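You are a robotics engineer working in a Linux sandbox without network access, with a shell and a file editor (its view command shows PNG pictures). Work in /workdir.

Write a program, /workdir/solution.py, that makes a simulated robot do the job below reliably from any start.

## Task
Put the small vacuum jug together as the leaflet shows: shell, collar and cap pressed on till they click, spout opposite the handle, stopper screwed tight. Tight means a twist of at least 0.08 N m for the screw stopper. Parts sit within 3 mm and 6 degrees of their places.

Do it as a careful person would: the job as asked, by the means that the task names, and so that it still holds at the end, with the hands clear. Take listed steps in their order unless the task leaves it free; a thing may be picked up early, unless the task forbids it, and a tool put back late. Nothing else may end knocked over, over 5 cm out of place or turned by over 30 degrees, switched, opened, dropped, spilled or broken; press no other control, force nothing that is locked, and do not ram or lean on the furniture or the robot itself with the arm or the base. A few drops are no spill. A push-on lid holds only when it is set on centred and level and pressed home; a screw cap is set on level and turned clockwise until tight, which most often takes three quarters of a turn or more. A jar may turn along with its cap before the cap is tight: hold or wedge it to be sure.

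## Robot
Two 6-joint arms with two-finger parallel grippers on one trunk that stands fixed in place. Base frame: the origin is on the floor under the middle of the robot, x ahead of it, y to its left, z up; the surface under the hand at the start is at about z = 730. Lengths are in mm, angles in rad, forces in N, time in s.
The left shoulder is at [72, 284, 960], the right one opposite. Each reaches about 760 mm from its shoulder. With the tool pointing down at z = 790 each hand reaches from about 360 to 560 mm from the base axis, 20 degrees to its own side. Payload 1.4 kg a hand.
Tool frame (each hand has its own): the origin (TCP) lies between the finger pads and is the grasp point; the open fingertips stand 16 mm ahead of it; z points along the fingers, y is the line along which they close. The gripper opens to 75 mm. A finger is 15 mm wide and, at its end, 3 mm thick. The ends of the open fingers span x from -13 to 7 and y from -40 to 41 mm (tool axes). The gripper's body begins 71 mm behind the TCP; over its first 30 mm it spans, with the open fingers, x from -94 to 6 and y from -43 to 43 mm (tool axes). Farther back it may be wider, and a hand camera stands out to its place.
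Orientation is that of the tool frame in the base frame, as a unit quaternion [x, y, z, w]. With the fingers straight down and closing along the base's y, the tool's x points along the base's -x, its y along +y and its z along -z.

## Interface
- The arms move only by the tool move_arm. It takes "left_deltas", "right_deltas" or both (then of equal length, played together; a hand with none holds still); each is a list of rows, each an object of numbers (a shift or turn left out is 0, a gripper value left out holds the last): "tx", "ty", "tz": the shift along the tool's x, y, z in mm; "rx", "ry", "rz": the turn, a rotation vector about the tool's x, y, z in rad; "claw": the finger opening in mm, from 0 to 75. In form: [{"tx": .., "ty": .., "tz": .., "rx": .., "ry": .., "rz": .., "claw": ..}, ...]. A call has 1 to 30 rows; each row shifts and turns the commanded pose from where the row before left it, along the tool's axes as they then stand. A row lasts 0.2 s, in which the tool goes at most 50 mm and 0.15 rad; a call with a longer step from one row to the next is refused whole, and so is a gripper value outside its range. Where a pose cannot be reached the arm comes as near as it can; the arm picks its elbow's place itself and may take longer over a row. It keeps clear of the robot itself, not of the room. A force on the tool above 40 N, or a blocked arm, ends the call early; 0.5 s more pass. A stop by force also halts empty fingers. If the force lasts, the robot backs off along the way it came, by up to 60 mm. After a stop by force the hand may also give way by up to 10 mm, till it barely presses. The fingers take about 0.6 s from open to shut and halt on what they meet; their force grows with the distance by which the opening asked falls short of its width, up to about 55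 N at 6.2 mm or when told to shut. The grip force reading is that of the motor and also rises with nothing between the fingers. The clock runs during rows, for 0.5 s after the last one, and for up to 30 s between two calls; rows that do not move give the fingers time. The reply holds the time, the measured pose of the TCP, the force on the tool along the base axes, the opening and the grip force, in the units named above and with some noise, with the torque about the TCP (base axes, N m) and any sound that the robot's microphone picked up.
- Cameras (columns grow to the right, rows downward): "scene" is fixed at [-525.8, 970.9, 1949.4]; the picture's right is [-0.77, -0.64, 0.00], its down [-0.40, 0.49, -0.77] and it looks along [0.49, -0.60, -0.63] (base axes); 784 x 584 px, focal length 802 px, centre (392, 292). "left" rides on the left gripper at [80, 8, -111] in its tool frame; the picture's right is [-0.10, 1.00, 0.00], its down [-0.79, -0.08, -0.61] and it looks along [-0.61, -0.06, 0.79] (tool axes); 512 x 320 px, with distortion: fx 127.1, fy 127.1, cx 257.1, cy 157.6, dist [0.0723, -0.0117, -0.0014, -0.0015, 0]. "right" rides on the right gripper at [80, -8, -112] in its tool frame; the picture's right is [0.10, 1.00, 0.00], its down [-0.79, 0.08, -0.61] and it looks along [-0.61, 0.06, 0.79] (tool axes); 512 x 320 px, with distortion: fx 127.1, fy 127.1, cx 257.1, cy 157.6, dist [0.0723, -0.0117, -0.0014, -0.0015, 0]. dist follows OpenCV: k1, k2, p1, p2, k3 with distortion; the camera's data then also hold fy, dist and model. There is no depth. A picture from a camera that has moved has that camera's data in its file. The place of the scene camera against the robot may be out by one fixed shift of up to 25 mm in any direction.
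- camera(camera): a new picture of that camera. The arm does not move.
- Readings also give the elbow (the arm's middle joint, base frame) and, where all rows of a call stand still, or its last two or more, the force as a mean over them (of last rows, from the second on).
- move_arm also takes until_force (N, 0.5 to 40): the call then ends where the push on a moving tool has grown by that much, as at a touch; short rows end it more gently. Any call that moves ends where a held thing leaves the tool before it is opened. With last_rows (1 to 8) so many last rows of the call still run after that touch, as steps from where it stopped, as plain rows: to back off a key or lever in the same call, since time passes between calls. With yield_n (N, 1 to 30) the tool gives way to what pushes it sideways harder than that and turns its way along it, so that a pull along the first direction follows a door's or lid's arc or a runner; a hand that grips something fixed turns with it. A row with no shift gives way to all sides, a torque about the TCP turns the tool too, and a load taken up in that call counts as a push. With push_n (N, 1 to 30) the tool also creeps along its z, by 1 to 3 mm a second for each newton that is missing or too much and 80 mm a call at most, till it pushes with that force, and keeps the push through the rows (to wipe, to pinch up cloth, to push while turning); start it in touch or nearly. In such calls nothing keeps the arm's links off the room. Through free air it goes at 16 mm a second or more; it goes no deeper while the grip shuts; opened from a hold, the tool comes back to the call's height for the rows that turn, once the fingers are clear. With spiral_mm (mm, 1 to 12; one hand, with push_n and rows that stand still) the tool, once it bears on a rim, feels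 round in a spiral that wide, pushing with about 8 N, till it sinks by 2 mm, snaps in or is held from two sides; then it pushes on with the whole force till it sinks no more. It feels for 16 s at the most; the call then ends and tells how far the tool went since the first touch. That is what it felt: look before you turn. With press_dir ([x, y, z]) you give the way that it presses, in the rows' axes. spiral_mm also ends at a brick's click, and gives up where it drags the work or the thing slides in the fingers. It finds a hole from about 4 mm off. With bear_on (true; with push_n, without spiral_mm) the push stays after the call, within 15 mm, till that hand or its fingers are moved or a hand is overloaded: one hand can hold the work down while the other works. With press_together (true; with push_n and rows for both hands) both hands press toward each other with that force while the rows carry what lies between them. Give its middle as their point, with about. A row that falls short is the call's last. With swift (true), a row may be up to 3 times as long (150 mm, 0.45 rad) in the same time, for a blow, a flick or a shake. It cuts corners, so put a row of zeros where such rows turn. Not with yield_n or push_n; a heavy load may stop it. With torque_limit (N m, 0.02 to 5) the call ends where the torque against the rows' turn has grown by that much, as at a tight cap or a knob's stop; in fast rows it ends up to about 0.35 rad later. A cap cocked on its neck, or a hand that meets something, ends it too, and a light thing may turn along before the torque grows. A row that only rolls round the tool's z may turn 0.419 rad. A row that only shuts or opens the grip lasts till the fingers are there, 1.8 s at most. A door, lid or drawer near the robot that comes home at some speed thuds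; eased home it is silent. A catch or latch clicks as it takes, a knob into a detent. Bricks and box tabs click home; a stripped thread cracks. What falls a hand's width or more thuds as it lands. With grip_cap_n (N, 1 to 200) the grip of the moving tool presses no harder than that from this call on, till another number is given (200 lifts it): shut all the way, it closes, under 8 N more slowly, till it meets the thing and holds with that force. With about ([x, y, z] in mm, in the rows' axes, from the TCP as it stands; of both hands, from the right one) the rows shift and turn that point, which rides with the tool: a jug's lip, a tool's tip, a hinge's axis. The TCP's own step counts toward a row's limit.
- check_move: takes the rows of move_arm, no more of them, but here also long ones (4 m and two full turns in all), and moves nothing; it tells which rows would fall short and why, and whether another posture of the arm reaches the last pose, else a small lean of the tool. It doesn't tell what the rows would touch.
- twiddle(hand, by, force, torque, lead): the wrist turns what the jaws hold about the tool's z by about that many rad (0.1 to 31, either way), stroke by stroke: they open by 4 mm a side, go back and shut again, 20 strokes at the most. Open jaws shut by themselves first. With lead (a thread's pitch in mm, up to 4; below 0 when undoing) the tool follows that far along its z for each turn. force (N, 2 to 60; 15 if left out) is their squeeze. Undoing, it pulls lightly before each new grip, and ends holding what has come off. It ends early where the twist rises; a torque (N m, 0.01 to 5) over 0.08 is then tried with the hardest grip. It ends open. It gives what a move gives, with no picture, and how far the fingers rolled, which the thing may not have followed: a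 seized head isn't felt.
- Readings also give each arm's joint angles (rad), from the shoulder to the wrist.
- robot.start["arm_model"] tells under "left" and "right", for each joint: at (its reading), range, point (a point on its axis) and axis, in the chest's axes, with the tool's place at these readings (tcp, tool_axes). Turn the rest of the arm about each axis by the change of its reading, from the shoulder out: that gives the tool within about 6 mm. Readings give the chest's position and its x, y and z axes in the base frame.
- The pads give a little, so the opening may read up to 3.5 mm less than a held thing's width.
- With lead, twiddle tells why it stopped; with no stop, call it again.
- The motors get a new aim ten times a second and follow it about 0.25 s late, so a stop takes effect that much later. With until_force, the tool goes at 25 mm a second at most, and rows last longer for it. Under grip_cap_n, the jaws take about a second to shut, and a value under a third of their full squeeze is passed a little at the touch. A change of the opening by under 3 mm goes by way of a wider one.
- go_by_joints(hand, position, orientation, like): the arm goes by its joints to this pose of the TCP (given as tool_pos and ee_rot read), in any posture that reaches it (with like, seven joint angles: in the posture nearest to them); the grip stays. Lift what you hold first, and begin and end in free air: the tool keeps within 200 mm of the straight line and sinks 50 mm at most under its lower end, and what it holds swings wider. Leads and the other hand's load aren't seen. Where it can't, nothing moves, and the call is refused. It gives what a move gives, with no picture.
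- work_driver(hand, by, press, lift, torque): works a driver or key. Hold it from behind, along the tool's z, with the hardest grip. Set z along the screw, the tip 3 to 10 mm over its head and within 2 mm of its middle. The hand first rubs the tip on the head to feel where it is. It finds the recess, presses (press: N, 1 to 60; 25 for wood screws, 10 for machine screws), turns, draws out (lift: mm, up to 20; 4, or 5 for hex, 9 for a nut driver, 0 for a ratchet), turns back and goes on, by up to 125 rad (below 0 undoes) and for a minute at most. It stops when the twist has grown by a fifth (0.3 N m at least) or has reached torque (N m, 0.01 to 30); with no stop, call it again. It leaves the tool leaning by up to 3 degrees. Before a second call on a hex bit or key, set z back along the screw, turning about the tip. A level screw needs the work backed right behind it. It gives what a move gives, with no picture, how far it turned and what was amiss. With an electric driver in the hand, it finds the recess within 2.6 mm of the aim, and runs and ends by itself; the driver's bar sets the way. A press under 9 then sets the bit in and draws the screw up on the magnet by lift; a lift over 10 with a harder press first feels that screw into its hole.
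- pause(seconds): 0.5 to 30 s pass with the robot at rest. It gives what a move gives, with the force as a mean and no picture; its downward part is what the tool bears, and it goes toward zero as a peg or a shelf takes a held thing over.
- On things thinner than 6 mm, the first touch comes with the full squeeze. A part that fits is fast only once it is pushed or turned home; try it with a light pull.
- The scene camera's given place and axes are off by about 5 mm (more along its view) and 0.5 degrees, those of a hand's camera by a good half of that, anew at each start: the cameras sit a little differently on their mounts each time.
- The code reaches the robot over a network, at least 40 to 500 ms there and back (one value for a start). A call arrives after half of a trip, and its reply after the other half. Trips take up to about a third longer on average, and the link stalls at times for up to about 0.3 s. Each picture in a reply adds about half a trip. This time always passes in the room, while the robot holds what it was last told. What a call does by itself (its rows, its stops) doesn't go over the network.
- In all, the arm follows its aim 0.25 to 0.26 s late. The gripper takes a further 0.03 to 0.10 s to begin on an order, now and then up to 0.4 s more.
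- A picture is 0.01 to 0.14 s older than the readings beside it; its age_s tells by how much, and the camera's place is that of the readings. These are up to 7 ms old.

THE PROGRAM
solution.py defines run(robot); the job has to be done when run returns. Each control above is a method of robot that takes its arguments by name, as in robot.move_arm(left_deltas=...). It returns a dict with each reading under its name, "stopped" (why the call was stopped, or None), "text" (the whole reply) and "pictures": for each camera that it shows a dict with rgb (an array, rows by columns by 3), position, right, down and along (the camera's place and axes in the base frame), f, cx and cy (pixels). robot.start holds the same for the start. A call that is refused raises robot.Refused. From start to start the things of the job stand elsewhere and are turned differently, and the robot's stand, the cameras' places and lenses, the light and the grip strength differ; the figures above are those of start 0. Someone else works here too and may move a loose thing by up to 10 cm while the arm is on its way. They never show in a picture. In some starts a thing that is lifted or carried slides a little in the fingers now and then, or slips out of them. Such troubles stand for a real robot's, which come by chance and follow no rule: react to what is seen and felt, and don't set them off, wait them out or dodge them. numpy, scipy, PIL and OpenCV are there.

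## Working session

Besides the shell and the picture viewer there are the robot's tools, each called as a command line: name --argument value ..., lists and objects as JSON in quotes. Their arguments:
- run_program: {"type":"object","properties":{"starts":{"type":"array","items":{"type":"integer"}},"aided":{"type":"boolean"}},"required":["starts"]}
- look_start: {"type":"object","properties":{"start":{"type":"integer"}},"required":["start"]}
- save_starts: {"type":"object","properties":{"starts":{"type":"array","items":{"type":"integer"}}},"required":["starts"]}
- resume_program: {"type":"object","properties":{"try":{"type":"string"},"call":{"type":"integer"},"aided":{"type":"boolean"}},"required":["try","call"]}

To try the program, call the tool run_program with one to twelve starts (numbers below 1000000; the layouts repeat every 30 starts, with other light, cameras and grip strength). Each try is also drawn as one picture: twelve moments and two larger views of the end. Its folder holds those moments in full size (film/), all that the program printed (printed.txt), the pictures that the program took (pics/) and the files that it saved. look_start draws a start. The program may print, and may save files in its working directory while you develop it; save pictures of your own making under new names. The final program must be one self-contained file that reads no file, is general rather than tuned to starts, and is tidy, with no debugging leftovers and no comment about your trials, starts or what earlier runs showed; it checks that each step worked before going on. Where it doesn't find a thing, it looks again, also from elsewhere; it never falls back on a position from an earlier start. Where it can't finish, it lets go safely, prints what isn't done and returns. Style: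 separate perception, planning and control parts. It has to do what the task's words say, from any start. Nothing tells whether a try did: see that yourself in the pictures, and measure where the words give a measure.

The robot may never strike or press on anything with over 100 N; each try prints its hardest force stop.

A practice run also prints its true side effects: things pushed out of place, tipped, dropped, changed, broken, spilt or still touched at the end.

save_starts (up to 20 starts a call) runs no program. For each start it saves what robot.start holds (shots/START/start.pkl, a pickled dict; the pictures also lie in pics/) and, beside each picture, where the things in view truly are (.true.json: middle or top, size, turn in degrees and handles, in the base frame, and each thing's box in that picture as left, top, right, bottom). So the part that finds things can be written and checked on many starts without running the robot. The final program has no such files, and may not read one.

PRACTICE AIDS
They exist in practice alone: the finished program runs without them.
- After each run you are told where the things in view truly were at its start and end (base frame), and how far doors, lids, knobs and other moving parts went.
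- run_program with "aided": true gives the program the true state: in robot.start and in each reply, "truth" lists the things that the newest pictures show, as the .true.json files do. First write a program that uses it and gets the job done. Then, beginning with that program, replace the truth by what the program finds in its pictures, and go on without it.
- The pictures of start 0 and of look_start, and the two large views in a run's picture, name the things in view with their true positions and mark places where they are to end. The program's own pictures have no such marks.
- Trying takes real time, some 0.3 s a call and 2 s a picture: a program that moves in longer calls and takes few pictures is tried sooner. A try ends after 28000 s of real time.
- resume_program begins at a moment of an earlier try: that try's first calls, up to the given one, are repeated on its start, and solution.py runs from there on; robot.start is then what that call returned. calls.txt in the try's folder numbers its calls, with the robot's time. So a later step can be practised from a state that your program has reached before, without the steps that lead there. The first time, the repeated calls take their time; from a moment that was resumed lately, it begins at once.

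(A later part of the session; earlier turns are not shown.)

run_program --starts '[210,211,212,213,214,215,216,217,218,219,220,221]' --aided true

```text
start 210: the program ran to its end; ended at 579 s after 207 calls; force stops 0; side effects: none; picture: runs/048_start210/film.png
truly, at the start (base frame, mm): jug foot middle [389.0, -37.0, 741.0], turned 40.0 degrees; buffer ring middle [243.0, -129.0, 738.0], turned 104.0 degrees; silvered liner middle [273.0, 138.0, 805.0], turned -15.0 degrees; sealing ring middle [236.0, -37.0, 735.0], turned -136.0 degrees; tea infuser middle [217.0, -250.0, 770.0], turned -115.0 degrees; steel shell middle [346.0, 356.0, 804.0], turned -85.0 degrees; pouring collar middle [476.0, -299.0, 750.0], turned -160.0 degrees; screw stopper middle [374.0, -249.0, 743.0], turned 11.0 degrees; steel cap middle [332.0, -368.0, 737.0], turned 87.0 degrees; leaflet middle [677.0, 46.0, 863.0], turned -86.0 degrees
truly, at the end (base frame, mm): jug foot middle [389.0, -37.0, 741.0], turned 40.0 degrees; buffer ring middle [243.0, -129.0, 738.0], turned 104.0 degrees; silvered liner middle [273.0, 138.0, 805.0], turned -15.0 degrees; sealing ring middle [236.0, -37.0, 735.0], turned -136.0 degrees; tea infuser middle [498.0, -171.0, 770.0], turned 5.0 degrees; steel shell middle [396.0, 254.0, 804.0], turned -92.0 degrees; pouring collar middle [476.0, -299.0, 750.0], turned -160.0 degrees; screw stopper middle [374.0, -249.0, 743.0], turned 11.0 degrees; steel cap middle [292.0, -374.0, 737.0], turned 81.0 degrees

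start 211: the program ran to its end; ended at 1217 s after 381 calls; force stops 0; side effects: none; picture: runs/048_start211/film.png
truly, at the start (base frame, mm): jug foot middle [325.0, 44.0, 741.0], turned -179.0 degrees; buffer ring middle [439.0, 75.0, 738.0], turned 95.0 degrees; silvered liner middle [575.0, 262.0, 805.0], turned -176.0 degrees; sealing ring middle [293.0, 189.0, 735.0], turned -77.0 degrees; tea infuser middle [481.0, -154.0, 770.0], turned 110.0 degrees; steel shell middle [382.0, 337.0, 804.0], turned -124.0 degrees; pouring collar middle [263.0, -251.0, 750.0], turned -114.0 degrees; screw stopper middle [458.0, -256.0, 743.0], turned -45.0 degrees; steel cap middle [368.0, -105.0, 737.0], turned -23.0 degrees; leaflet middle [729.0, -54.0, 863.0], turned -91.0 degrees
truly, at the end (base frame, mm): jug foot middle [325.0, 44.0, 741.0], turned -179.0 degrees; buffer ring middle [439.0, 75.0, 738.0], turned 95.0 degrees; silvered liner middle [602.0, 165.0, 770.0], turned -164.0 degrees; sealing ring middle [517.0, -9.0, 735.0], turned -55.0 degrees; tea infuser middle [481.0, -154.0, 770.0], turned 110.0 degrees; steel shell middle [382.0, 338.0, 804.0], turned -124.0 degrees; pouring collar middle [272.0, -233.0, 750.0], turned 16.0 degrees; screw stopper middle [458.0, -256.0, 743.0], turned -45.0 degrees; steel cap middle [368.0, -105.0, 737.0], turned -23.0 degrees

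start 212: the program ran to its end; ended at 589 s after 191 calls; force stops 0; side effects: none; picture: runs/048_start212/film.png
truly, at the start (base frame, mm): jug foot middle [317.0, 11.0, 741.0], turned 13.0 degrees; buffer ring middle [451.0, 311.0, 738.0], turned -72.0 degrees; silvered liner middle [405.0, 164.0, 805.0], turned -150.0 degrees; sealing ring middle [277.0, -294.0, 735.0], turned 98.0 degrees; tea infuser middle [543.0, -32.0, 770.0], turned 102.0 degrees; steel shell middle [286.0, 416.0, 804.0], turned 91.0 degrees; pouring collar middle [344.0, -142.0, 750.0], turned 125.0 degrees; screw stopper middle [538.0, -311.0, 743.0], turned -154.0 degrees; steel cap middle [368.0, -355.0, 737.0], turned 24.0 degrees
truly, at the end (base frame, mm): jug foot middle [317.0, 11.0, 741.0], turned 13.0 degrees; buffer ring middle [451.0, 311.0, 738.0], turned -72.0 degrees; silvered liner middle [405.0, 164.0, 805.0], turned -150.0 degrees; sealing ring middle [277.0, -294.0, 735.0], turned 98.0 degrees; steel shell middle [286.0, 416.0, 804.0], turned 91.0 degrees; pouring collar middle [398.0, -105.0, 750.0], turned 171.0 degrees; screw stopper middle [455.0, -205.0, 743.0], turned -139.0 degrees; steel cap middle [303.0, -181.0, 737.0], turned -19.0 degrees

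start 213: the program ran to its end; ended at 980 s after 316 calls; force stops 0; side effects: none; picture: runs/048_start213/film.png
truly, at the start (base frame, mm): jug foot middle [440.0, 105.0, 741.0], turned 59.0 degrees; buffer ring middle [304.0, 213.0, 738.0], turned -79.0 degrees; silvered liner middle [513.0, 251.0, 805.0], turned -35.0 degrees; sealing ring middle [421.0, -81.0, 735.0], turned 125.0 degrees; tea infuser middle [550.0, -41.0, 770.0], turned 144.0 degrees; steel shell middle [303.0, 406.0, 804.0], turned 157.0 degrees; pouring collar middle [291.0, 5.0, 750.0], turned -178.0 degrees; screw stopper middle [406.0, -210.0, 743.0], turned 5.0 degrees; steel cap middle [539.0, -351.0, 737.0], turned -178.0 degrees
truly, at the end (base frame, mm): jug foot middle [440.0, 105.0, 741.0], turned 59.0 degrees; buffer ring middle [304.0, 213.0, 738.0], turned -79.0 degrees; silvered liner middle [513.0, 251.0, 805.0], turned -35.0 degrees; sealing ring middle [382.0, -105.0, 735.0], turned 112.0 degrees; steel shell middle [406.0, 429.0, 768.0], turned 91.0 degrees; pouring collar middle [291.0, 5.0, 750.0], turned -178.0 degrees; screw stopper middle [557.0, -276.0, 743.0], turned -83.0 degrees; steel cap middle [539.0, -351.0, 737.0], turned -178.0 degrees

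start 214: the program ran to its end; ended at 1815 s after 414 calls; force stops 0; side effects: none; picture: runs/048_start214/film.png
truly, at the start (base frame, mm): jug foot middle [365.0, 57.0, 741.0], turned 52.0 degrees; buffer ring middle [652.0, 46.0, 738.0], turned -172.0 degrees; silvered liner middle [519.0, 148.0, 805.0], turned 85.0 degrees; sealing ring middle [545.0, 30.0, 735.0], turned -19.0 degrees; tea infuser middle [550.0, -88.0, 770.0], turned 94.0 degrees; steel shell middle [386.0, 262.0, 804.0], turned 0.0 degrees; pouring collar middle [628.0, 147.0, 750.0], turned -75.0 degrees; screw stopper middle [348.0, -193.0, 743.0], turned -29.0 degrees; steel cap middle [323.0, -86.0, 737.0], turned -91.0 degrees
truly, at the end (base frame, mm): jug foot middle [365.0, 57.0, 741.0], turned 52.0 degrees; buffer ring middle [652.0, 46.0, 738.0], turned -172.0 degrees; silvered liner middle [519.0, 148.0, 805.0], turned 85.0 degrees; sealing ring middle [545.0, 30.0, 735.0], turned -19.0 degrees; tea infuser middle [325.0, 1.0, 749.0], turned 30.0 degrees; steel shell middle [311.0, 183.0, 767.0], turned -29.0 degrees; pouring collar middle [628.0, 147.0, 750.0], turned -75.0 degrees; screw stopper middle [348.0, -193.0, 743.0], turned -29.0 degrees; steel cap middle [424.0, -70.0, 737.0], turned 29.0 degrees

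start 215: the program ran to its end; ended at 880 s after 273 calls; force stops 0; side effects: none; picture: runs/048_start215/film.png
truly, at the start (base frame, mm): jug foot middle [398.0, 201.0, 741.0], turned -8.0 degrees; buffer ring middle [383.0, -175.0, 738.0], turned -43.0 degrees; silvered liner middle [498.0, 20.0, 805.0], turned -26.0 degrees; sealing ring middle [605.0, 74.0, 735.0], turned -145.0 degrees; tea infuser middle [481.0, -184.0, 770.0], turned 72.0 degrees; steel shell middle [542.0, 374.0, 804.0], turned 113.0 degrees; pouring collar middle [628.0, -246.0, 750.0], turned 138.0 degrees; screw stopper middle [532.0, -103.0, 743.0], turned 146.0 degrees; steel cap middle [480.0, -348.0, 737.0], turned -120.0 degrees
truly, at the end (base frame, mm): jug foot middle [398.0, 201.0, 741.0], turned -8.0 degrees; buffer ring middle [383.0, -175.0, 738.0], turned -43.0 degrees; silvered liner middle [418.0, 81.0, 770.0], turned 52.0 degrees; sealing ring middle [386.0, -50.0, 735.0], turned -73.0 degrees; tea infuser middle [481.0, -184.0, 770.0], turned 72.0 degrees; steel shell middle [542.0, 374.0, 804.0], turned 113.0 degrees; pouring collar middle [582.0, -193.0, 750.0], turned 132.0 degrees; screw stopper middle [532.0, -103.0, 743.0], turned 146.0 degrees; steel cap middle [480.0, -348.0, 737.0], turned -120.0 degrees

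start 216: the program ran to its end; ended at 696 s after 234 calls; force stops 0; side effects: none; picture: runs/048_start216/film.png
truly, at the start (base frame, mm): jug foot middle [609.0, -18.0, 741.0], turned 102.0 degrees; buffer ring middle [635.0, 248.0, 738.0], turned -25.0 degrees; silvered liner middle [516.0, 263.0, 805.0], turned 19.0 degrees; sealing ring middle [367.0, -83.0, 735.0], turned 72.0 degrees; tea infuser middle [460.0, -336.0, 770.0], turned -90.0 degrees; steel shell middle [482.0, 413.0, 804.0], turned 175.0 degrees; pouring collar middle [387.0, 181.0, 750.0], turned -158.0 degrees; screw stopper middle [740.0, -96.0, 743.0], turned 158.0 degrees; steel cap middle [460.0, -245.0, 737.0], turned -5.0 degrees
truly, at the end (base frame, mm): jug foot middle [609.0, -18.0, 741.0], turned 102.0 degrees; buffer ring middle [635.0, 248.0, 738.0], turned -25.0 degrees; silvered liner middle [516.0, 263.0, 805.0], turned 19.0 degrees; sealing ring middle [367.0, -83.0, 735.0], turned 72.0 degrees; tea infuser middle [460.0, -336.0, 770.0], turned -90.0 degrees; steel shell middle [482.0, 413.0, 804.0], turned 175.0 degrees; pouring collar middle [399.0, 120.0, 750.0], turned 57.0 degrees; screw stopper middle [762.0, -93.0, 743.0], turned 166.0 degrees; steel cap middle [465.0, -40.0, 737.0], turned -91.0 degrees

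start 217: the program ran to its end; ended at 802 s after 248 calls; force stops 0; side effects: none; picture: runs/048_start217/film.png
truly, at the start (base frame, mm): jug foot middle [362.0, -22.0, 741.0], turned 96.0 degrees; buffer ring middle [246.0, -8.0, 738.0], turned 78.0 degrees; silvered liner middle [456.0, 181.0, 805.0], turned 158.0 degrees; sealing ring middle [485.0, -329.0, 735.0], turned -3.0 degrees; tea infuser middle [353.0, -212.0, 770.0], turned -140.0 degrees; steel shell middle [340.0, 468.0, 804.0], turned -112.0 degrees; pouring collar middle [501.0, -45.0, 750.0], turned -28.0 degrees; screw stopper middle [247.0, -286.0, 743.0], turned 66.0 degrees; steel cap middle [560.0, -206.0, 737.0], turned -158.0 degrees; leaflet middle [687.0, 64.0, 863.0], turned -94.0 degrees
truly, at the end (base frame, mm): jug foot middle [362.0, -22.0, 741.0], turned 96.0 degrees; buffer ring middle [246.0, -8.0, 738.0], turned 78.0 degrees; silvered liner middle [456.0, 181.0, 805.0], turned 158.0 degrees; sealing ring middle [249.0, -165.0, 735.0], turned -4.0 degrees; tea infuser middle [419.0, -136.0, 770.0], turned 134.0 degrees; steel shell middle [350.0, 363.0, 804.0], turned -89.0 degrees; pouring collar middle [502.0, -45.0, 750.0], turned -28.0 degrees; screw stopper middle [401.0, -339.0, 743.0], turned 31.0 degrees; steel cap middle [560.0, -206.0, 737.0], turned -158.0 degrees

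start 218: the program ran to its end; ended at 810 s after 256 calls; force stops 0; side effects: none; picture: runs/048_start218/film.png
truly, at the start (base frame, mm): jug foot middle [535.0, 34.0, 741.0], turned 84.0 degrees; buffer ring middle [413.0, 95.0, 738.0], turned -67.0 degrees; silvered liner middle [492.0, 265.0, 805.0], turned -118.0 degrees; sealing ring middle [546.0, -188.0, 735.0], turned 124.0 degrees; tea infuser middle [488.0, -282.0, 770.0], turned 121.0 degrees; steel shell middle [459.0, 477.0, 804.0], turned 45.0 degrees; pouring collar middle [360.0, -79.0, 750.0], turned -42.0 degrees; screw stopper middle [444.0, -372.0, 743.0], turned 80.0 degrees; steel cap middle [388.0, -187.0, 737.0], turned 57.0 degrees
truly, at the end (base frame, mm): jug foot middle [535.0, 34.0, 741.0], turned 84.0 degrees; buffer ring middle [413.0, 95.0, 738.0], turned -67.0 degrees; silvered liner middle [442.0, 273.0, 805.0], turned -118.0 degrees; sealing ring middle [546.0, -188.0, 735.0], turned 124.0 degrees; steel shell middle [500.0, 362.0, 768.0], turned 24.0 degrees; pouring collar middle [360.0, -79.0, 750.0], turned -42.0 degrees; screw stopper middle [444.0, -372.0, 743.0], turned 80.0 degrees; steel cap middle [377.0, -200.0, 737.0], turned 36.0 degrees

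start 219: the program ran to its end; ended at 858 s after 275 calls; force stops 0; side effects: none; picture: runs/048_start219/film.png
truly, at the start (base frame, mm): jug foot middle [396.0, 89.0, 741.0], turned 170.0 degrees; buffer ring middle [472.0, 232.0, 738.0], turned -157.0 degrees; silvered liner middle [553.0, 338.0, 805.0], turned -29.0 degrees; sealing ring middle [469.0, -278.0, 735.0], turned -172.0 degrees; tea infuser middle [351.0, -282.0, 770.0], turned -1.0 degrees; steel shell middle [285.0, 386.0, 804.0], turned 33.0 degrees; pouring collar middle [529.0, -136.0, 750.0], turned 131.0 degrees; screw stopper middle [427.0, -88.0, 743.0], turned -68.0 degrees; steel cap middle [389.0, -367.0, 737.0], turned 113.0 degrees; leaflet middle [745.0, 22.0, 863.0], turned -89.0 degrees
truly, at the end (base frame, mm): jug foot middle [396.0, 89.0, 741.0], turned 170.0 degrees; silvered liner middle [551.0, 328.0, 805.0], turned 4.0 degrees; sealing ring middle [355.0, -168.0, 735.0], turned -179.0 degrees; tea infuser middle [351.0, -282.0, 770.0], turned -1.0 degrees; steel shell middle [285.0, 386.0, 804.0], turned 33.0 degrees; pouring collar middle [498.0, -163.0, 750.0], turned 132.0 degrees; steel cap middle [389.0, -367.0, 737.0], turned 113.0 degrees

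start 220: the program ran to its end; ended at 906 s after 314 calls; force stops 0; side effects: none; picture: runs/048_start220/film.png
truly, at the start (base frame, mm): jug foot middle [495.0, 120.0, 741.0], turned 109.0 degrees; buffer ring middle [355.0, 345.0, 738.0], turned -91.0 degrees; silvered liner middle [471.0, 354.0, 805.0], turned 9.0 degrees; sealing ring middle [409.0, -67.0, 735.0], turned 139.0 degrees; tea infuser middle [451.0, -307.0, 770.0], turned -119.0 degrees; steel shell middle [602.0, 345.0, 804.0], turned 101.0 degrees; pouring collar middle [567.0, -79.0, 750.0], turned -101.0 degrees; screw stopper middle [330.0, 46.0, 743.0], turned -127.0 degrees; steel cap middle [564.0, -229.0, 737.0], turned 70.0 degrees
truly, at the end (base frame, mm): jug foot middle [495.0, 120.0, 741.0], turned 109.0 degrees; buffer ring middle [355.0, 345.0, 738.0], turned -91.0 degrees; silvered liner middle [471.0, 354.0, 805.0], turned 9.0 degrees; sealing ring middle [407.0, -64.0, 735.0], turned 136.0 degrees; tea infuser middle [451.0, -307.0, 770.0], turned -119.0 degrees; steel shell middle [602.0, 345.0, 804.0], turned 101.0 degrees; pouring collar middle [553.0, -14.0, 750.0], turned -29.0 degrees; screw stopper middle [343.0, 91.0, 743.0], turned -168.0 degrees; steel cap middle [392.0, -162.0, 737.0], turned -136.0 degrees

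start 221: the program ran to its end; ended at 1539 s after 454 calls; force stops 0; side effects: none; picture: runs/048_start221/film.png
truly, at the start (base frame, mm): jug foot middle [485.0, 249.0, 741.0], turned -69.0 degrees; buffer ring middle [294.0, 302.0, 738.0], turned 71.0 degrees; silvered liner middle [307.0, 180.0, 805.0], turned -168.0 degrees; sealing ring middle [306.0, 390.0, 735.0], turned 50.0 degrees; tea infuser middle [477.0, -134.0, 770.0], turned -78.0 degrees; steel shell middle [358.0, 551.0, 804.0], turned 99.0 degrees; pouring collar middle [341.0, -149.0, 750.0], turned 90.0 degrees; screw stopper middle [535.0, 127.0, 743.0], turned -150.0 degrees; steel cap middle [259.0, 14.0, 737.0], turned 84.0 degrees
truly, at the end (base frame, mm): jug foot middle [485.0, 249.0, 741.0], turned -69.0 degrees; buffer ring middle [294.0, 302.0, 738.0], turned 71.0 degrees; silvered liner middle [307.0, 180.0, 805.0], turned -168.0 degrees; sealing ring middle [358.0, 390.0, 735.0], turned -95.0 degrees; tea infuser middle [515.0, -164.0, 749.0], turned 44.0 degrees; steel shell middle [291.0, 476.0, 768.0], turned 151.0 degrees; pouring collar middle [341.0, -149.0, 750.0], turned 90.0 degrees; screw stopper middle [534.0, 115.0, 743.0], turned -97.0 degrees; steel cap middle [259.0, 14.0, 737.0], turned 84.0 degrees
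```

```bash
cd /workdir; for d in $(ls -d runs/048_start* | sort -V); do echo "== $d"; grep -E "#|trouble|CRASH|Error" $d/out.txt | grep -vE "#found|#recovered|#layout|#   \|" | cut -c1-150 | sed -E 's/( [0-9.]+\/t[0-9]+\/-?[0-9]+ [0-9.]+\/t[0-9]+\/-?[0-9]+ [0-9.]+\/t[0-9]+\/-?[0-9]+).*/\1/'; done | head -150
```

```text
== runs/048_start210
[33] #RIG lets cap fall from 117 tilt 120
[45] #fell  cap(284,-372 z730-745 y13 t180)
[51] #examine cap true tilt 180 age 0 0.74/t179/10 0.60/t0/-118 0.29/t89/-149
[51] #turn cap 2.4 right pitch 46 az -90
[69] #turned cap tilt 90
[76] #examine cap true tilt 90 age 0 0.73/t90/81 0.69/t90/-97 0.68/t90/82
[76] #turn cap 4.7 right pitch 52 az -98
[96] #turned cap tilt 0
[102] #examine cap true tilt 0 age 0 0.69/t0/-35 0.46/t179/68 0.25/t89/87
[102] #STOOD cap  cap(292,-374 z730-745 y81 t0)
[133] #RIG lets infuser fall from 50 tilt 81
[146] #fell  infu(487,-168 z717-781 y-115 t85)
[153] #examine infuser true tilt 85 age 0 0.76/t84/159 0.76/t84/159 0.42/t85/-22
[153] #turn infuser 0.2 right pitch 28 az -20
[172] #turned infuser tilt 0
[178] #examine infuser true tilt 0 age 0 0.68/t0/48 0.51/t179/-127 0.32/t85/-2
[178] #STOOD infuser  infu(498,-171 z730-810 y5 t0)
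[184] #RIG pushed shell
[193] #fell  shel(396,254 z730-878 y-92 t0)
[200] #examine shell true tilt 0 age 0 0.63/t0/-71 0.26/t94/105 0.23/t94/-90
[200] #STOOD shell  shel(396,254 z730-878 y-92 t0)
== runs/048_start211
[29] #RIG lets seal fall from 104 tilt 109
[43] #fell  seal(450,-40 z730-741 y99 t180)
[51] #examine seal true tilt 180 age 0 0.80/t179/23 0.68/t0/-121 0.40/t88/178
[51] #turn seal 4.9 right pitch 49 az 15
[70] #turned seal tilt 89
[76] #examine seal true tilt 90 age 0 0.81/t89/98 0.81/t89/98 0.55/t89/-82
[76] #turn seal 3.7 left pitch 52 az -81
[99] #turned seal tilt 0
[108] #examine seal true tilt 0 age 0 0.84/t0/-155 0.66/t179/-49 0.28/t89/-73
[108] #STOOD seal  seal(517,-9 z730-740 y-55 t0)
[123] #RIG lets collar fall from 101 tilt 89
[134] #fell  coll(278,311 z730-771 y116 t180)
[144] #examine collar true tilt 180 age 0 0.67/t179/8 0.56/t0/175 0.29/t90/-43
[144] #turn collar 19.9 left pitch -2 az -120
[163] #turned collar tilt 180
[169] #examine collar true tilt 180 age 0 0.59/t179/19 0.48/t0/106 0.29/t90/18
[169] #turn collar 1.7 left pitch 49 az -59
[189] #turned collar tilt 90
[197] #examine collar true tilt 90 age 0 0.85/t90/54 0.84/t90/55 0.75/t89/-125
[197] #turn collar 2.0 left pitch 46 az -125
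[224] #turned collar tilt 0
[233] #examine collar true tilt 180 age 0 0.77/t179/45 0.64/t0/-136 0.41/t89/49
[233] #turn collar 0.6 right pitch -41 az 45
[252] #turned collar tilt 90
[258] #examine collar true tilt 90 age 0 0.83/t90/78 0.83/t90/78 0.66/t90/-101
[258] #turn collar 1.2 left pitch 49 az -101
[283] #turned collar tilt 0
[283] trouble the collar does not stay upright  coll(272,-233 z730-771 y16 t0)
[288] #fell  coll(272,-233 z730-771 y16 t0)
[296] #examine collar true tilt 0 age 0 0.87/t0/168 0.79/t179/29 0.36/t90/122
[296] #STOOD collar  coll(272,-233 z730-771 y16 t0)
[301] #RIG pushed liner
[319] #fell  line(602,165 z723-817 y-164 t90)
[326] #examine liner true tilt 90 age 0 0.31/t89/-178 0.27/t90/2 0.22/t90/1
[326] trouble unclear  line(602,165 z723-817 y-164 t90)
[335] #fell  line(602,165 z723-817 y-164 t90)
[342] #examine liner true tilt 90 age 0 0.14/t89/-3 0.14/t90/29 0.11/t90/-150
[342] trouble unclear  line(602,165 z723-817 y-164 t90)
[364] #fell  line(602,165 z723-817 y-164 t90)
[371] #examine liner true tilt 90 age 0 0.17/t90/90 0.14/t90/0 0.12/t90/-165
[371] trouble unclear  line(602,165 z723-817 y-164 t90)
[371] #GAVE UP liner
== runs/048_start212
[29] #RIG lets stopper fall from 135 tilt 119
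[42] #fell  stop(424,-265 z730-757 y-131 t180)
[49] #examine stopper true tilt 180 age 0 0.82/t179/-110 0.43/t0/164 0.27/t89/145
[49] #turn stopper 1.5 right pitch 49 az -14
[69] #turned stopper tilt 90
[75] #examine stopper true tilt 90 age 0 0.77/t90/110 0.76/t90/110 0.52/t89/-68
[75] #turn stopper 1.8 right pitch 49 az -69
[96] #turned stopper tilt 0
[102] #examine stopper true tilt 0 age 0 0.73/t0/-167 0.40/t179/-112 0.22/t90/-163
[102] #STOOD stopper  stop(455,-205 z730-757 y-139 t0)
[119] #RIG failed kdir/rig.py", line 24, in let_fall
    j.go(h,best[1]); j.p('#RIG lets',name,'fall from',int(best[0]),'tilt',int(W.pose(name).tilt/DEG))
[136] #fell  coll(398,-105 z730-771 y171 t0)
[144] #examine collar true tilt 0 age 0 0.80/t179/107 0.79/t0/-149 0.30/t90/15
[144] #WRONG REST
[144] #STOOD collar  coll(398,-105 z730-771 y171 t0)
[158] #RIG failed ,**k)
[179] #fell  cap(303,-181 z730-745 y-19 t0)
[185] #examine cap true tilt 0 age 0 0.76/t0/82 0.43/t179/68 0.27/t89/-135
[185] #STOOD cap  cap(303,-181 z730-745 y-19 t0)
== runs/048_start213
[29] #RIG lets stopper fall from 127 tilt 90
[54] #fell  stop(557,-276 z730-757 y-83 t0)
[60] #examine stopper true tilt 0 age 0 0.83/t0/175 0.52/t179/160 0.30/t90/0
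[60] #STOOD stopper  stop(557,-276 z730-757 y-83 t0)
[73] #RIG lets seal fall from 151 tilt 119
[86] #fell  seal(317,-70 z730-741 y-118 t180)
[92] #examine seal true tilt 180 age 0 0.77/t179/140 0.70/t0/-37 0.37/t88/-91
[92] #turn seal 4.2 right pitch -38 az -59
[110] #turned seal tilt 89
[116] #examine seal true tilt 180 age 0 0.77/t179/84 0.72/t0/-144 0.35/t89/102
[116] #turn seal 4.6 right pitch -38 az -45
[135] #turned seal tilt 89
[141] #examine seal true tilt 90 age 0 0.80/t89/93 0.79/t89/93 0.55/t89/86
[141] #turn seal 3.4 left pitch 52 az -86
[163] #turned seal tilt 0
[171] #examine seal true tilt 0 age 0 0.82/t0/-108 0.60/t179/-20 0.25/t89/57
[171] #STOOD seal  seal(382,-105 z730-740 y112 t0)
[185] #RIG lets infuser fall from 45 tilt 78
[204] #fell  infu(459,-49 z718-781 y31 t85)
[211] #examine infuser true tilt 85 age 0 0.69/t85/-66 0.45/t85/-78 0.34/t85/119
[211] #turn infuser 0.3 right pitch 22 az 113
[230] #turned infuser tilt 0
[237] #examine infuser true tilt 0 age 0 0.74/t0/157 0.51/t179/-89 0.29/t85/180
[237] #STOOD infuser  infu(480,-50 z730-810 y116 t0)
[244] #RIG pushed shell
[254] #fell  shel(406,429 z681-856 y91 t94)
[261] #examine shell true tilt 94 age 0 0.76/t93/3 0.37/t93/10 0.18/t94/90
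[261] trouble no arm can take the fallen shell  shel(406,429 z681-856 y91 t94)
[268] #fell  shel(406,429 z681-856 y91 t94)
[274] #examine shell true tilt 94 age 0 0.68/t94/3 0.27/t94/-15 0.25/t94/14
[274] trouble no arm can take the fallen shell  shel(406,429 z681-856 y91 t94)
[297] #fell  shel(406,429 z681-856 y91 t94)
[306] #examine shell true tilt 94 age 0 0.76/t94/3 0.44/t94/12 0.24/t94/-11
[306] trouble no arm can take the fallen shell  shel(406,429 z681-856 y91 t94)
[306] #GAVE UP shell
== runs/048_start214
[31] #RIG lets cap fall from 93 tilt 109
[42] #fell  cap(336,-83 z730-745 y58 t180)
[50] #examine cap true tilt 180 age 0 0.80/t179/82 0.67/t0/87 0.30/t90/58
[50] #turn cap 2.3 right pitch 46 az -45
[67] #turned cap tilt 89
[73] #examine cap true tilt 180 age 0 0.75/t179/31 0.61/t0/37 0.30/t90/43
[73] #turn cap 2.2 right pitch 46 az 15
[92] #turned cap tilt 90
[98] #examine cap true tilt 90 age 0 0.73/t90/88 0.73/t90/88 0.71/t90/-90
[98] #turn cap 4.0 left pitch 52 az -91
[120] #turned cap tilt 0
[128] #examine cap true tilt 0 age 0 0.66/t0/30 0.41/t179/34 0.28/t90/28
[128] #STOOD cap  cap(424,-70 z730-745 y29 t0)
[142] #RIG lets infuser fall from 46 tilt 78
[177] trouble in recover stopped in row 8 (left hand): the arm was blocked; the commanded pose is now the measured one  infu(325,1 z721-777 y30 t85)
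[177] trouble stopped in row 8 (left hand): the arm was blocked; the commanded pose is now the measured one  infu(325,1 z721-777 y30 t85)
[217] #fell  infu(325,1 z721-777 y30 t85)
[217] trouble cannot find the infuser  infu(325,1 z721-777 y30 t85)
[258] #fell  infu(325,1 z721-777 y30 t85)
[258] trouble cannot find the infuser  infu(325,1 z721-777 y30 t85)
[258] #GAVE UP infuser
[267] #RIG pushed shell
[310] #fell  shel(311,183 z679-856 y-29 t94)
[310] trouble cannot find the shell  shel(311,183 z679-856 y-29 t94)
[352] #fell  shel(311,183 z679-856 y-29 t94)
[352] trouble cannot find the shell  shel(311,183 z679-856 y-29 t94)
[394] #fell  shel(311,183 z679-856 y-29 t94)
```

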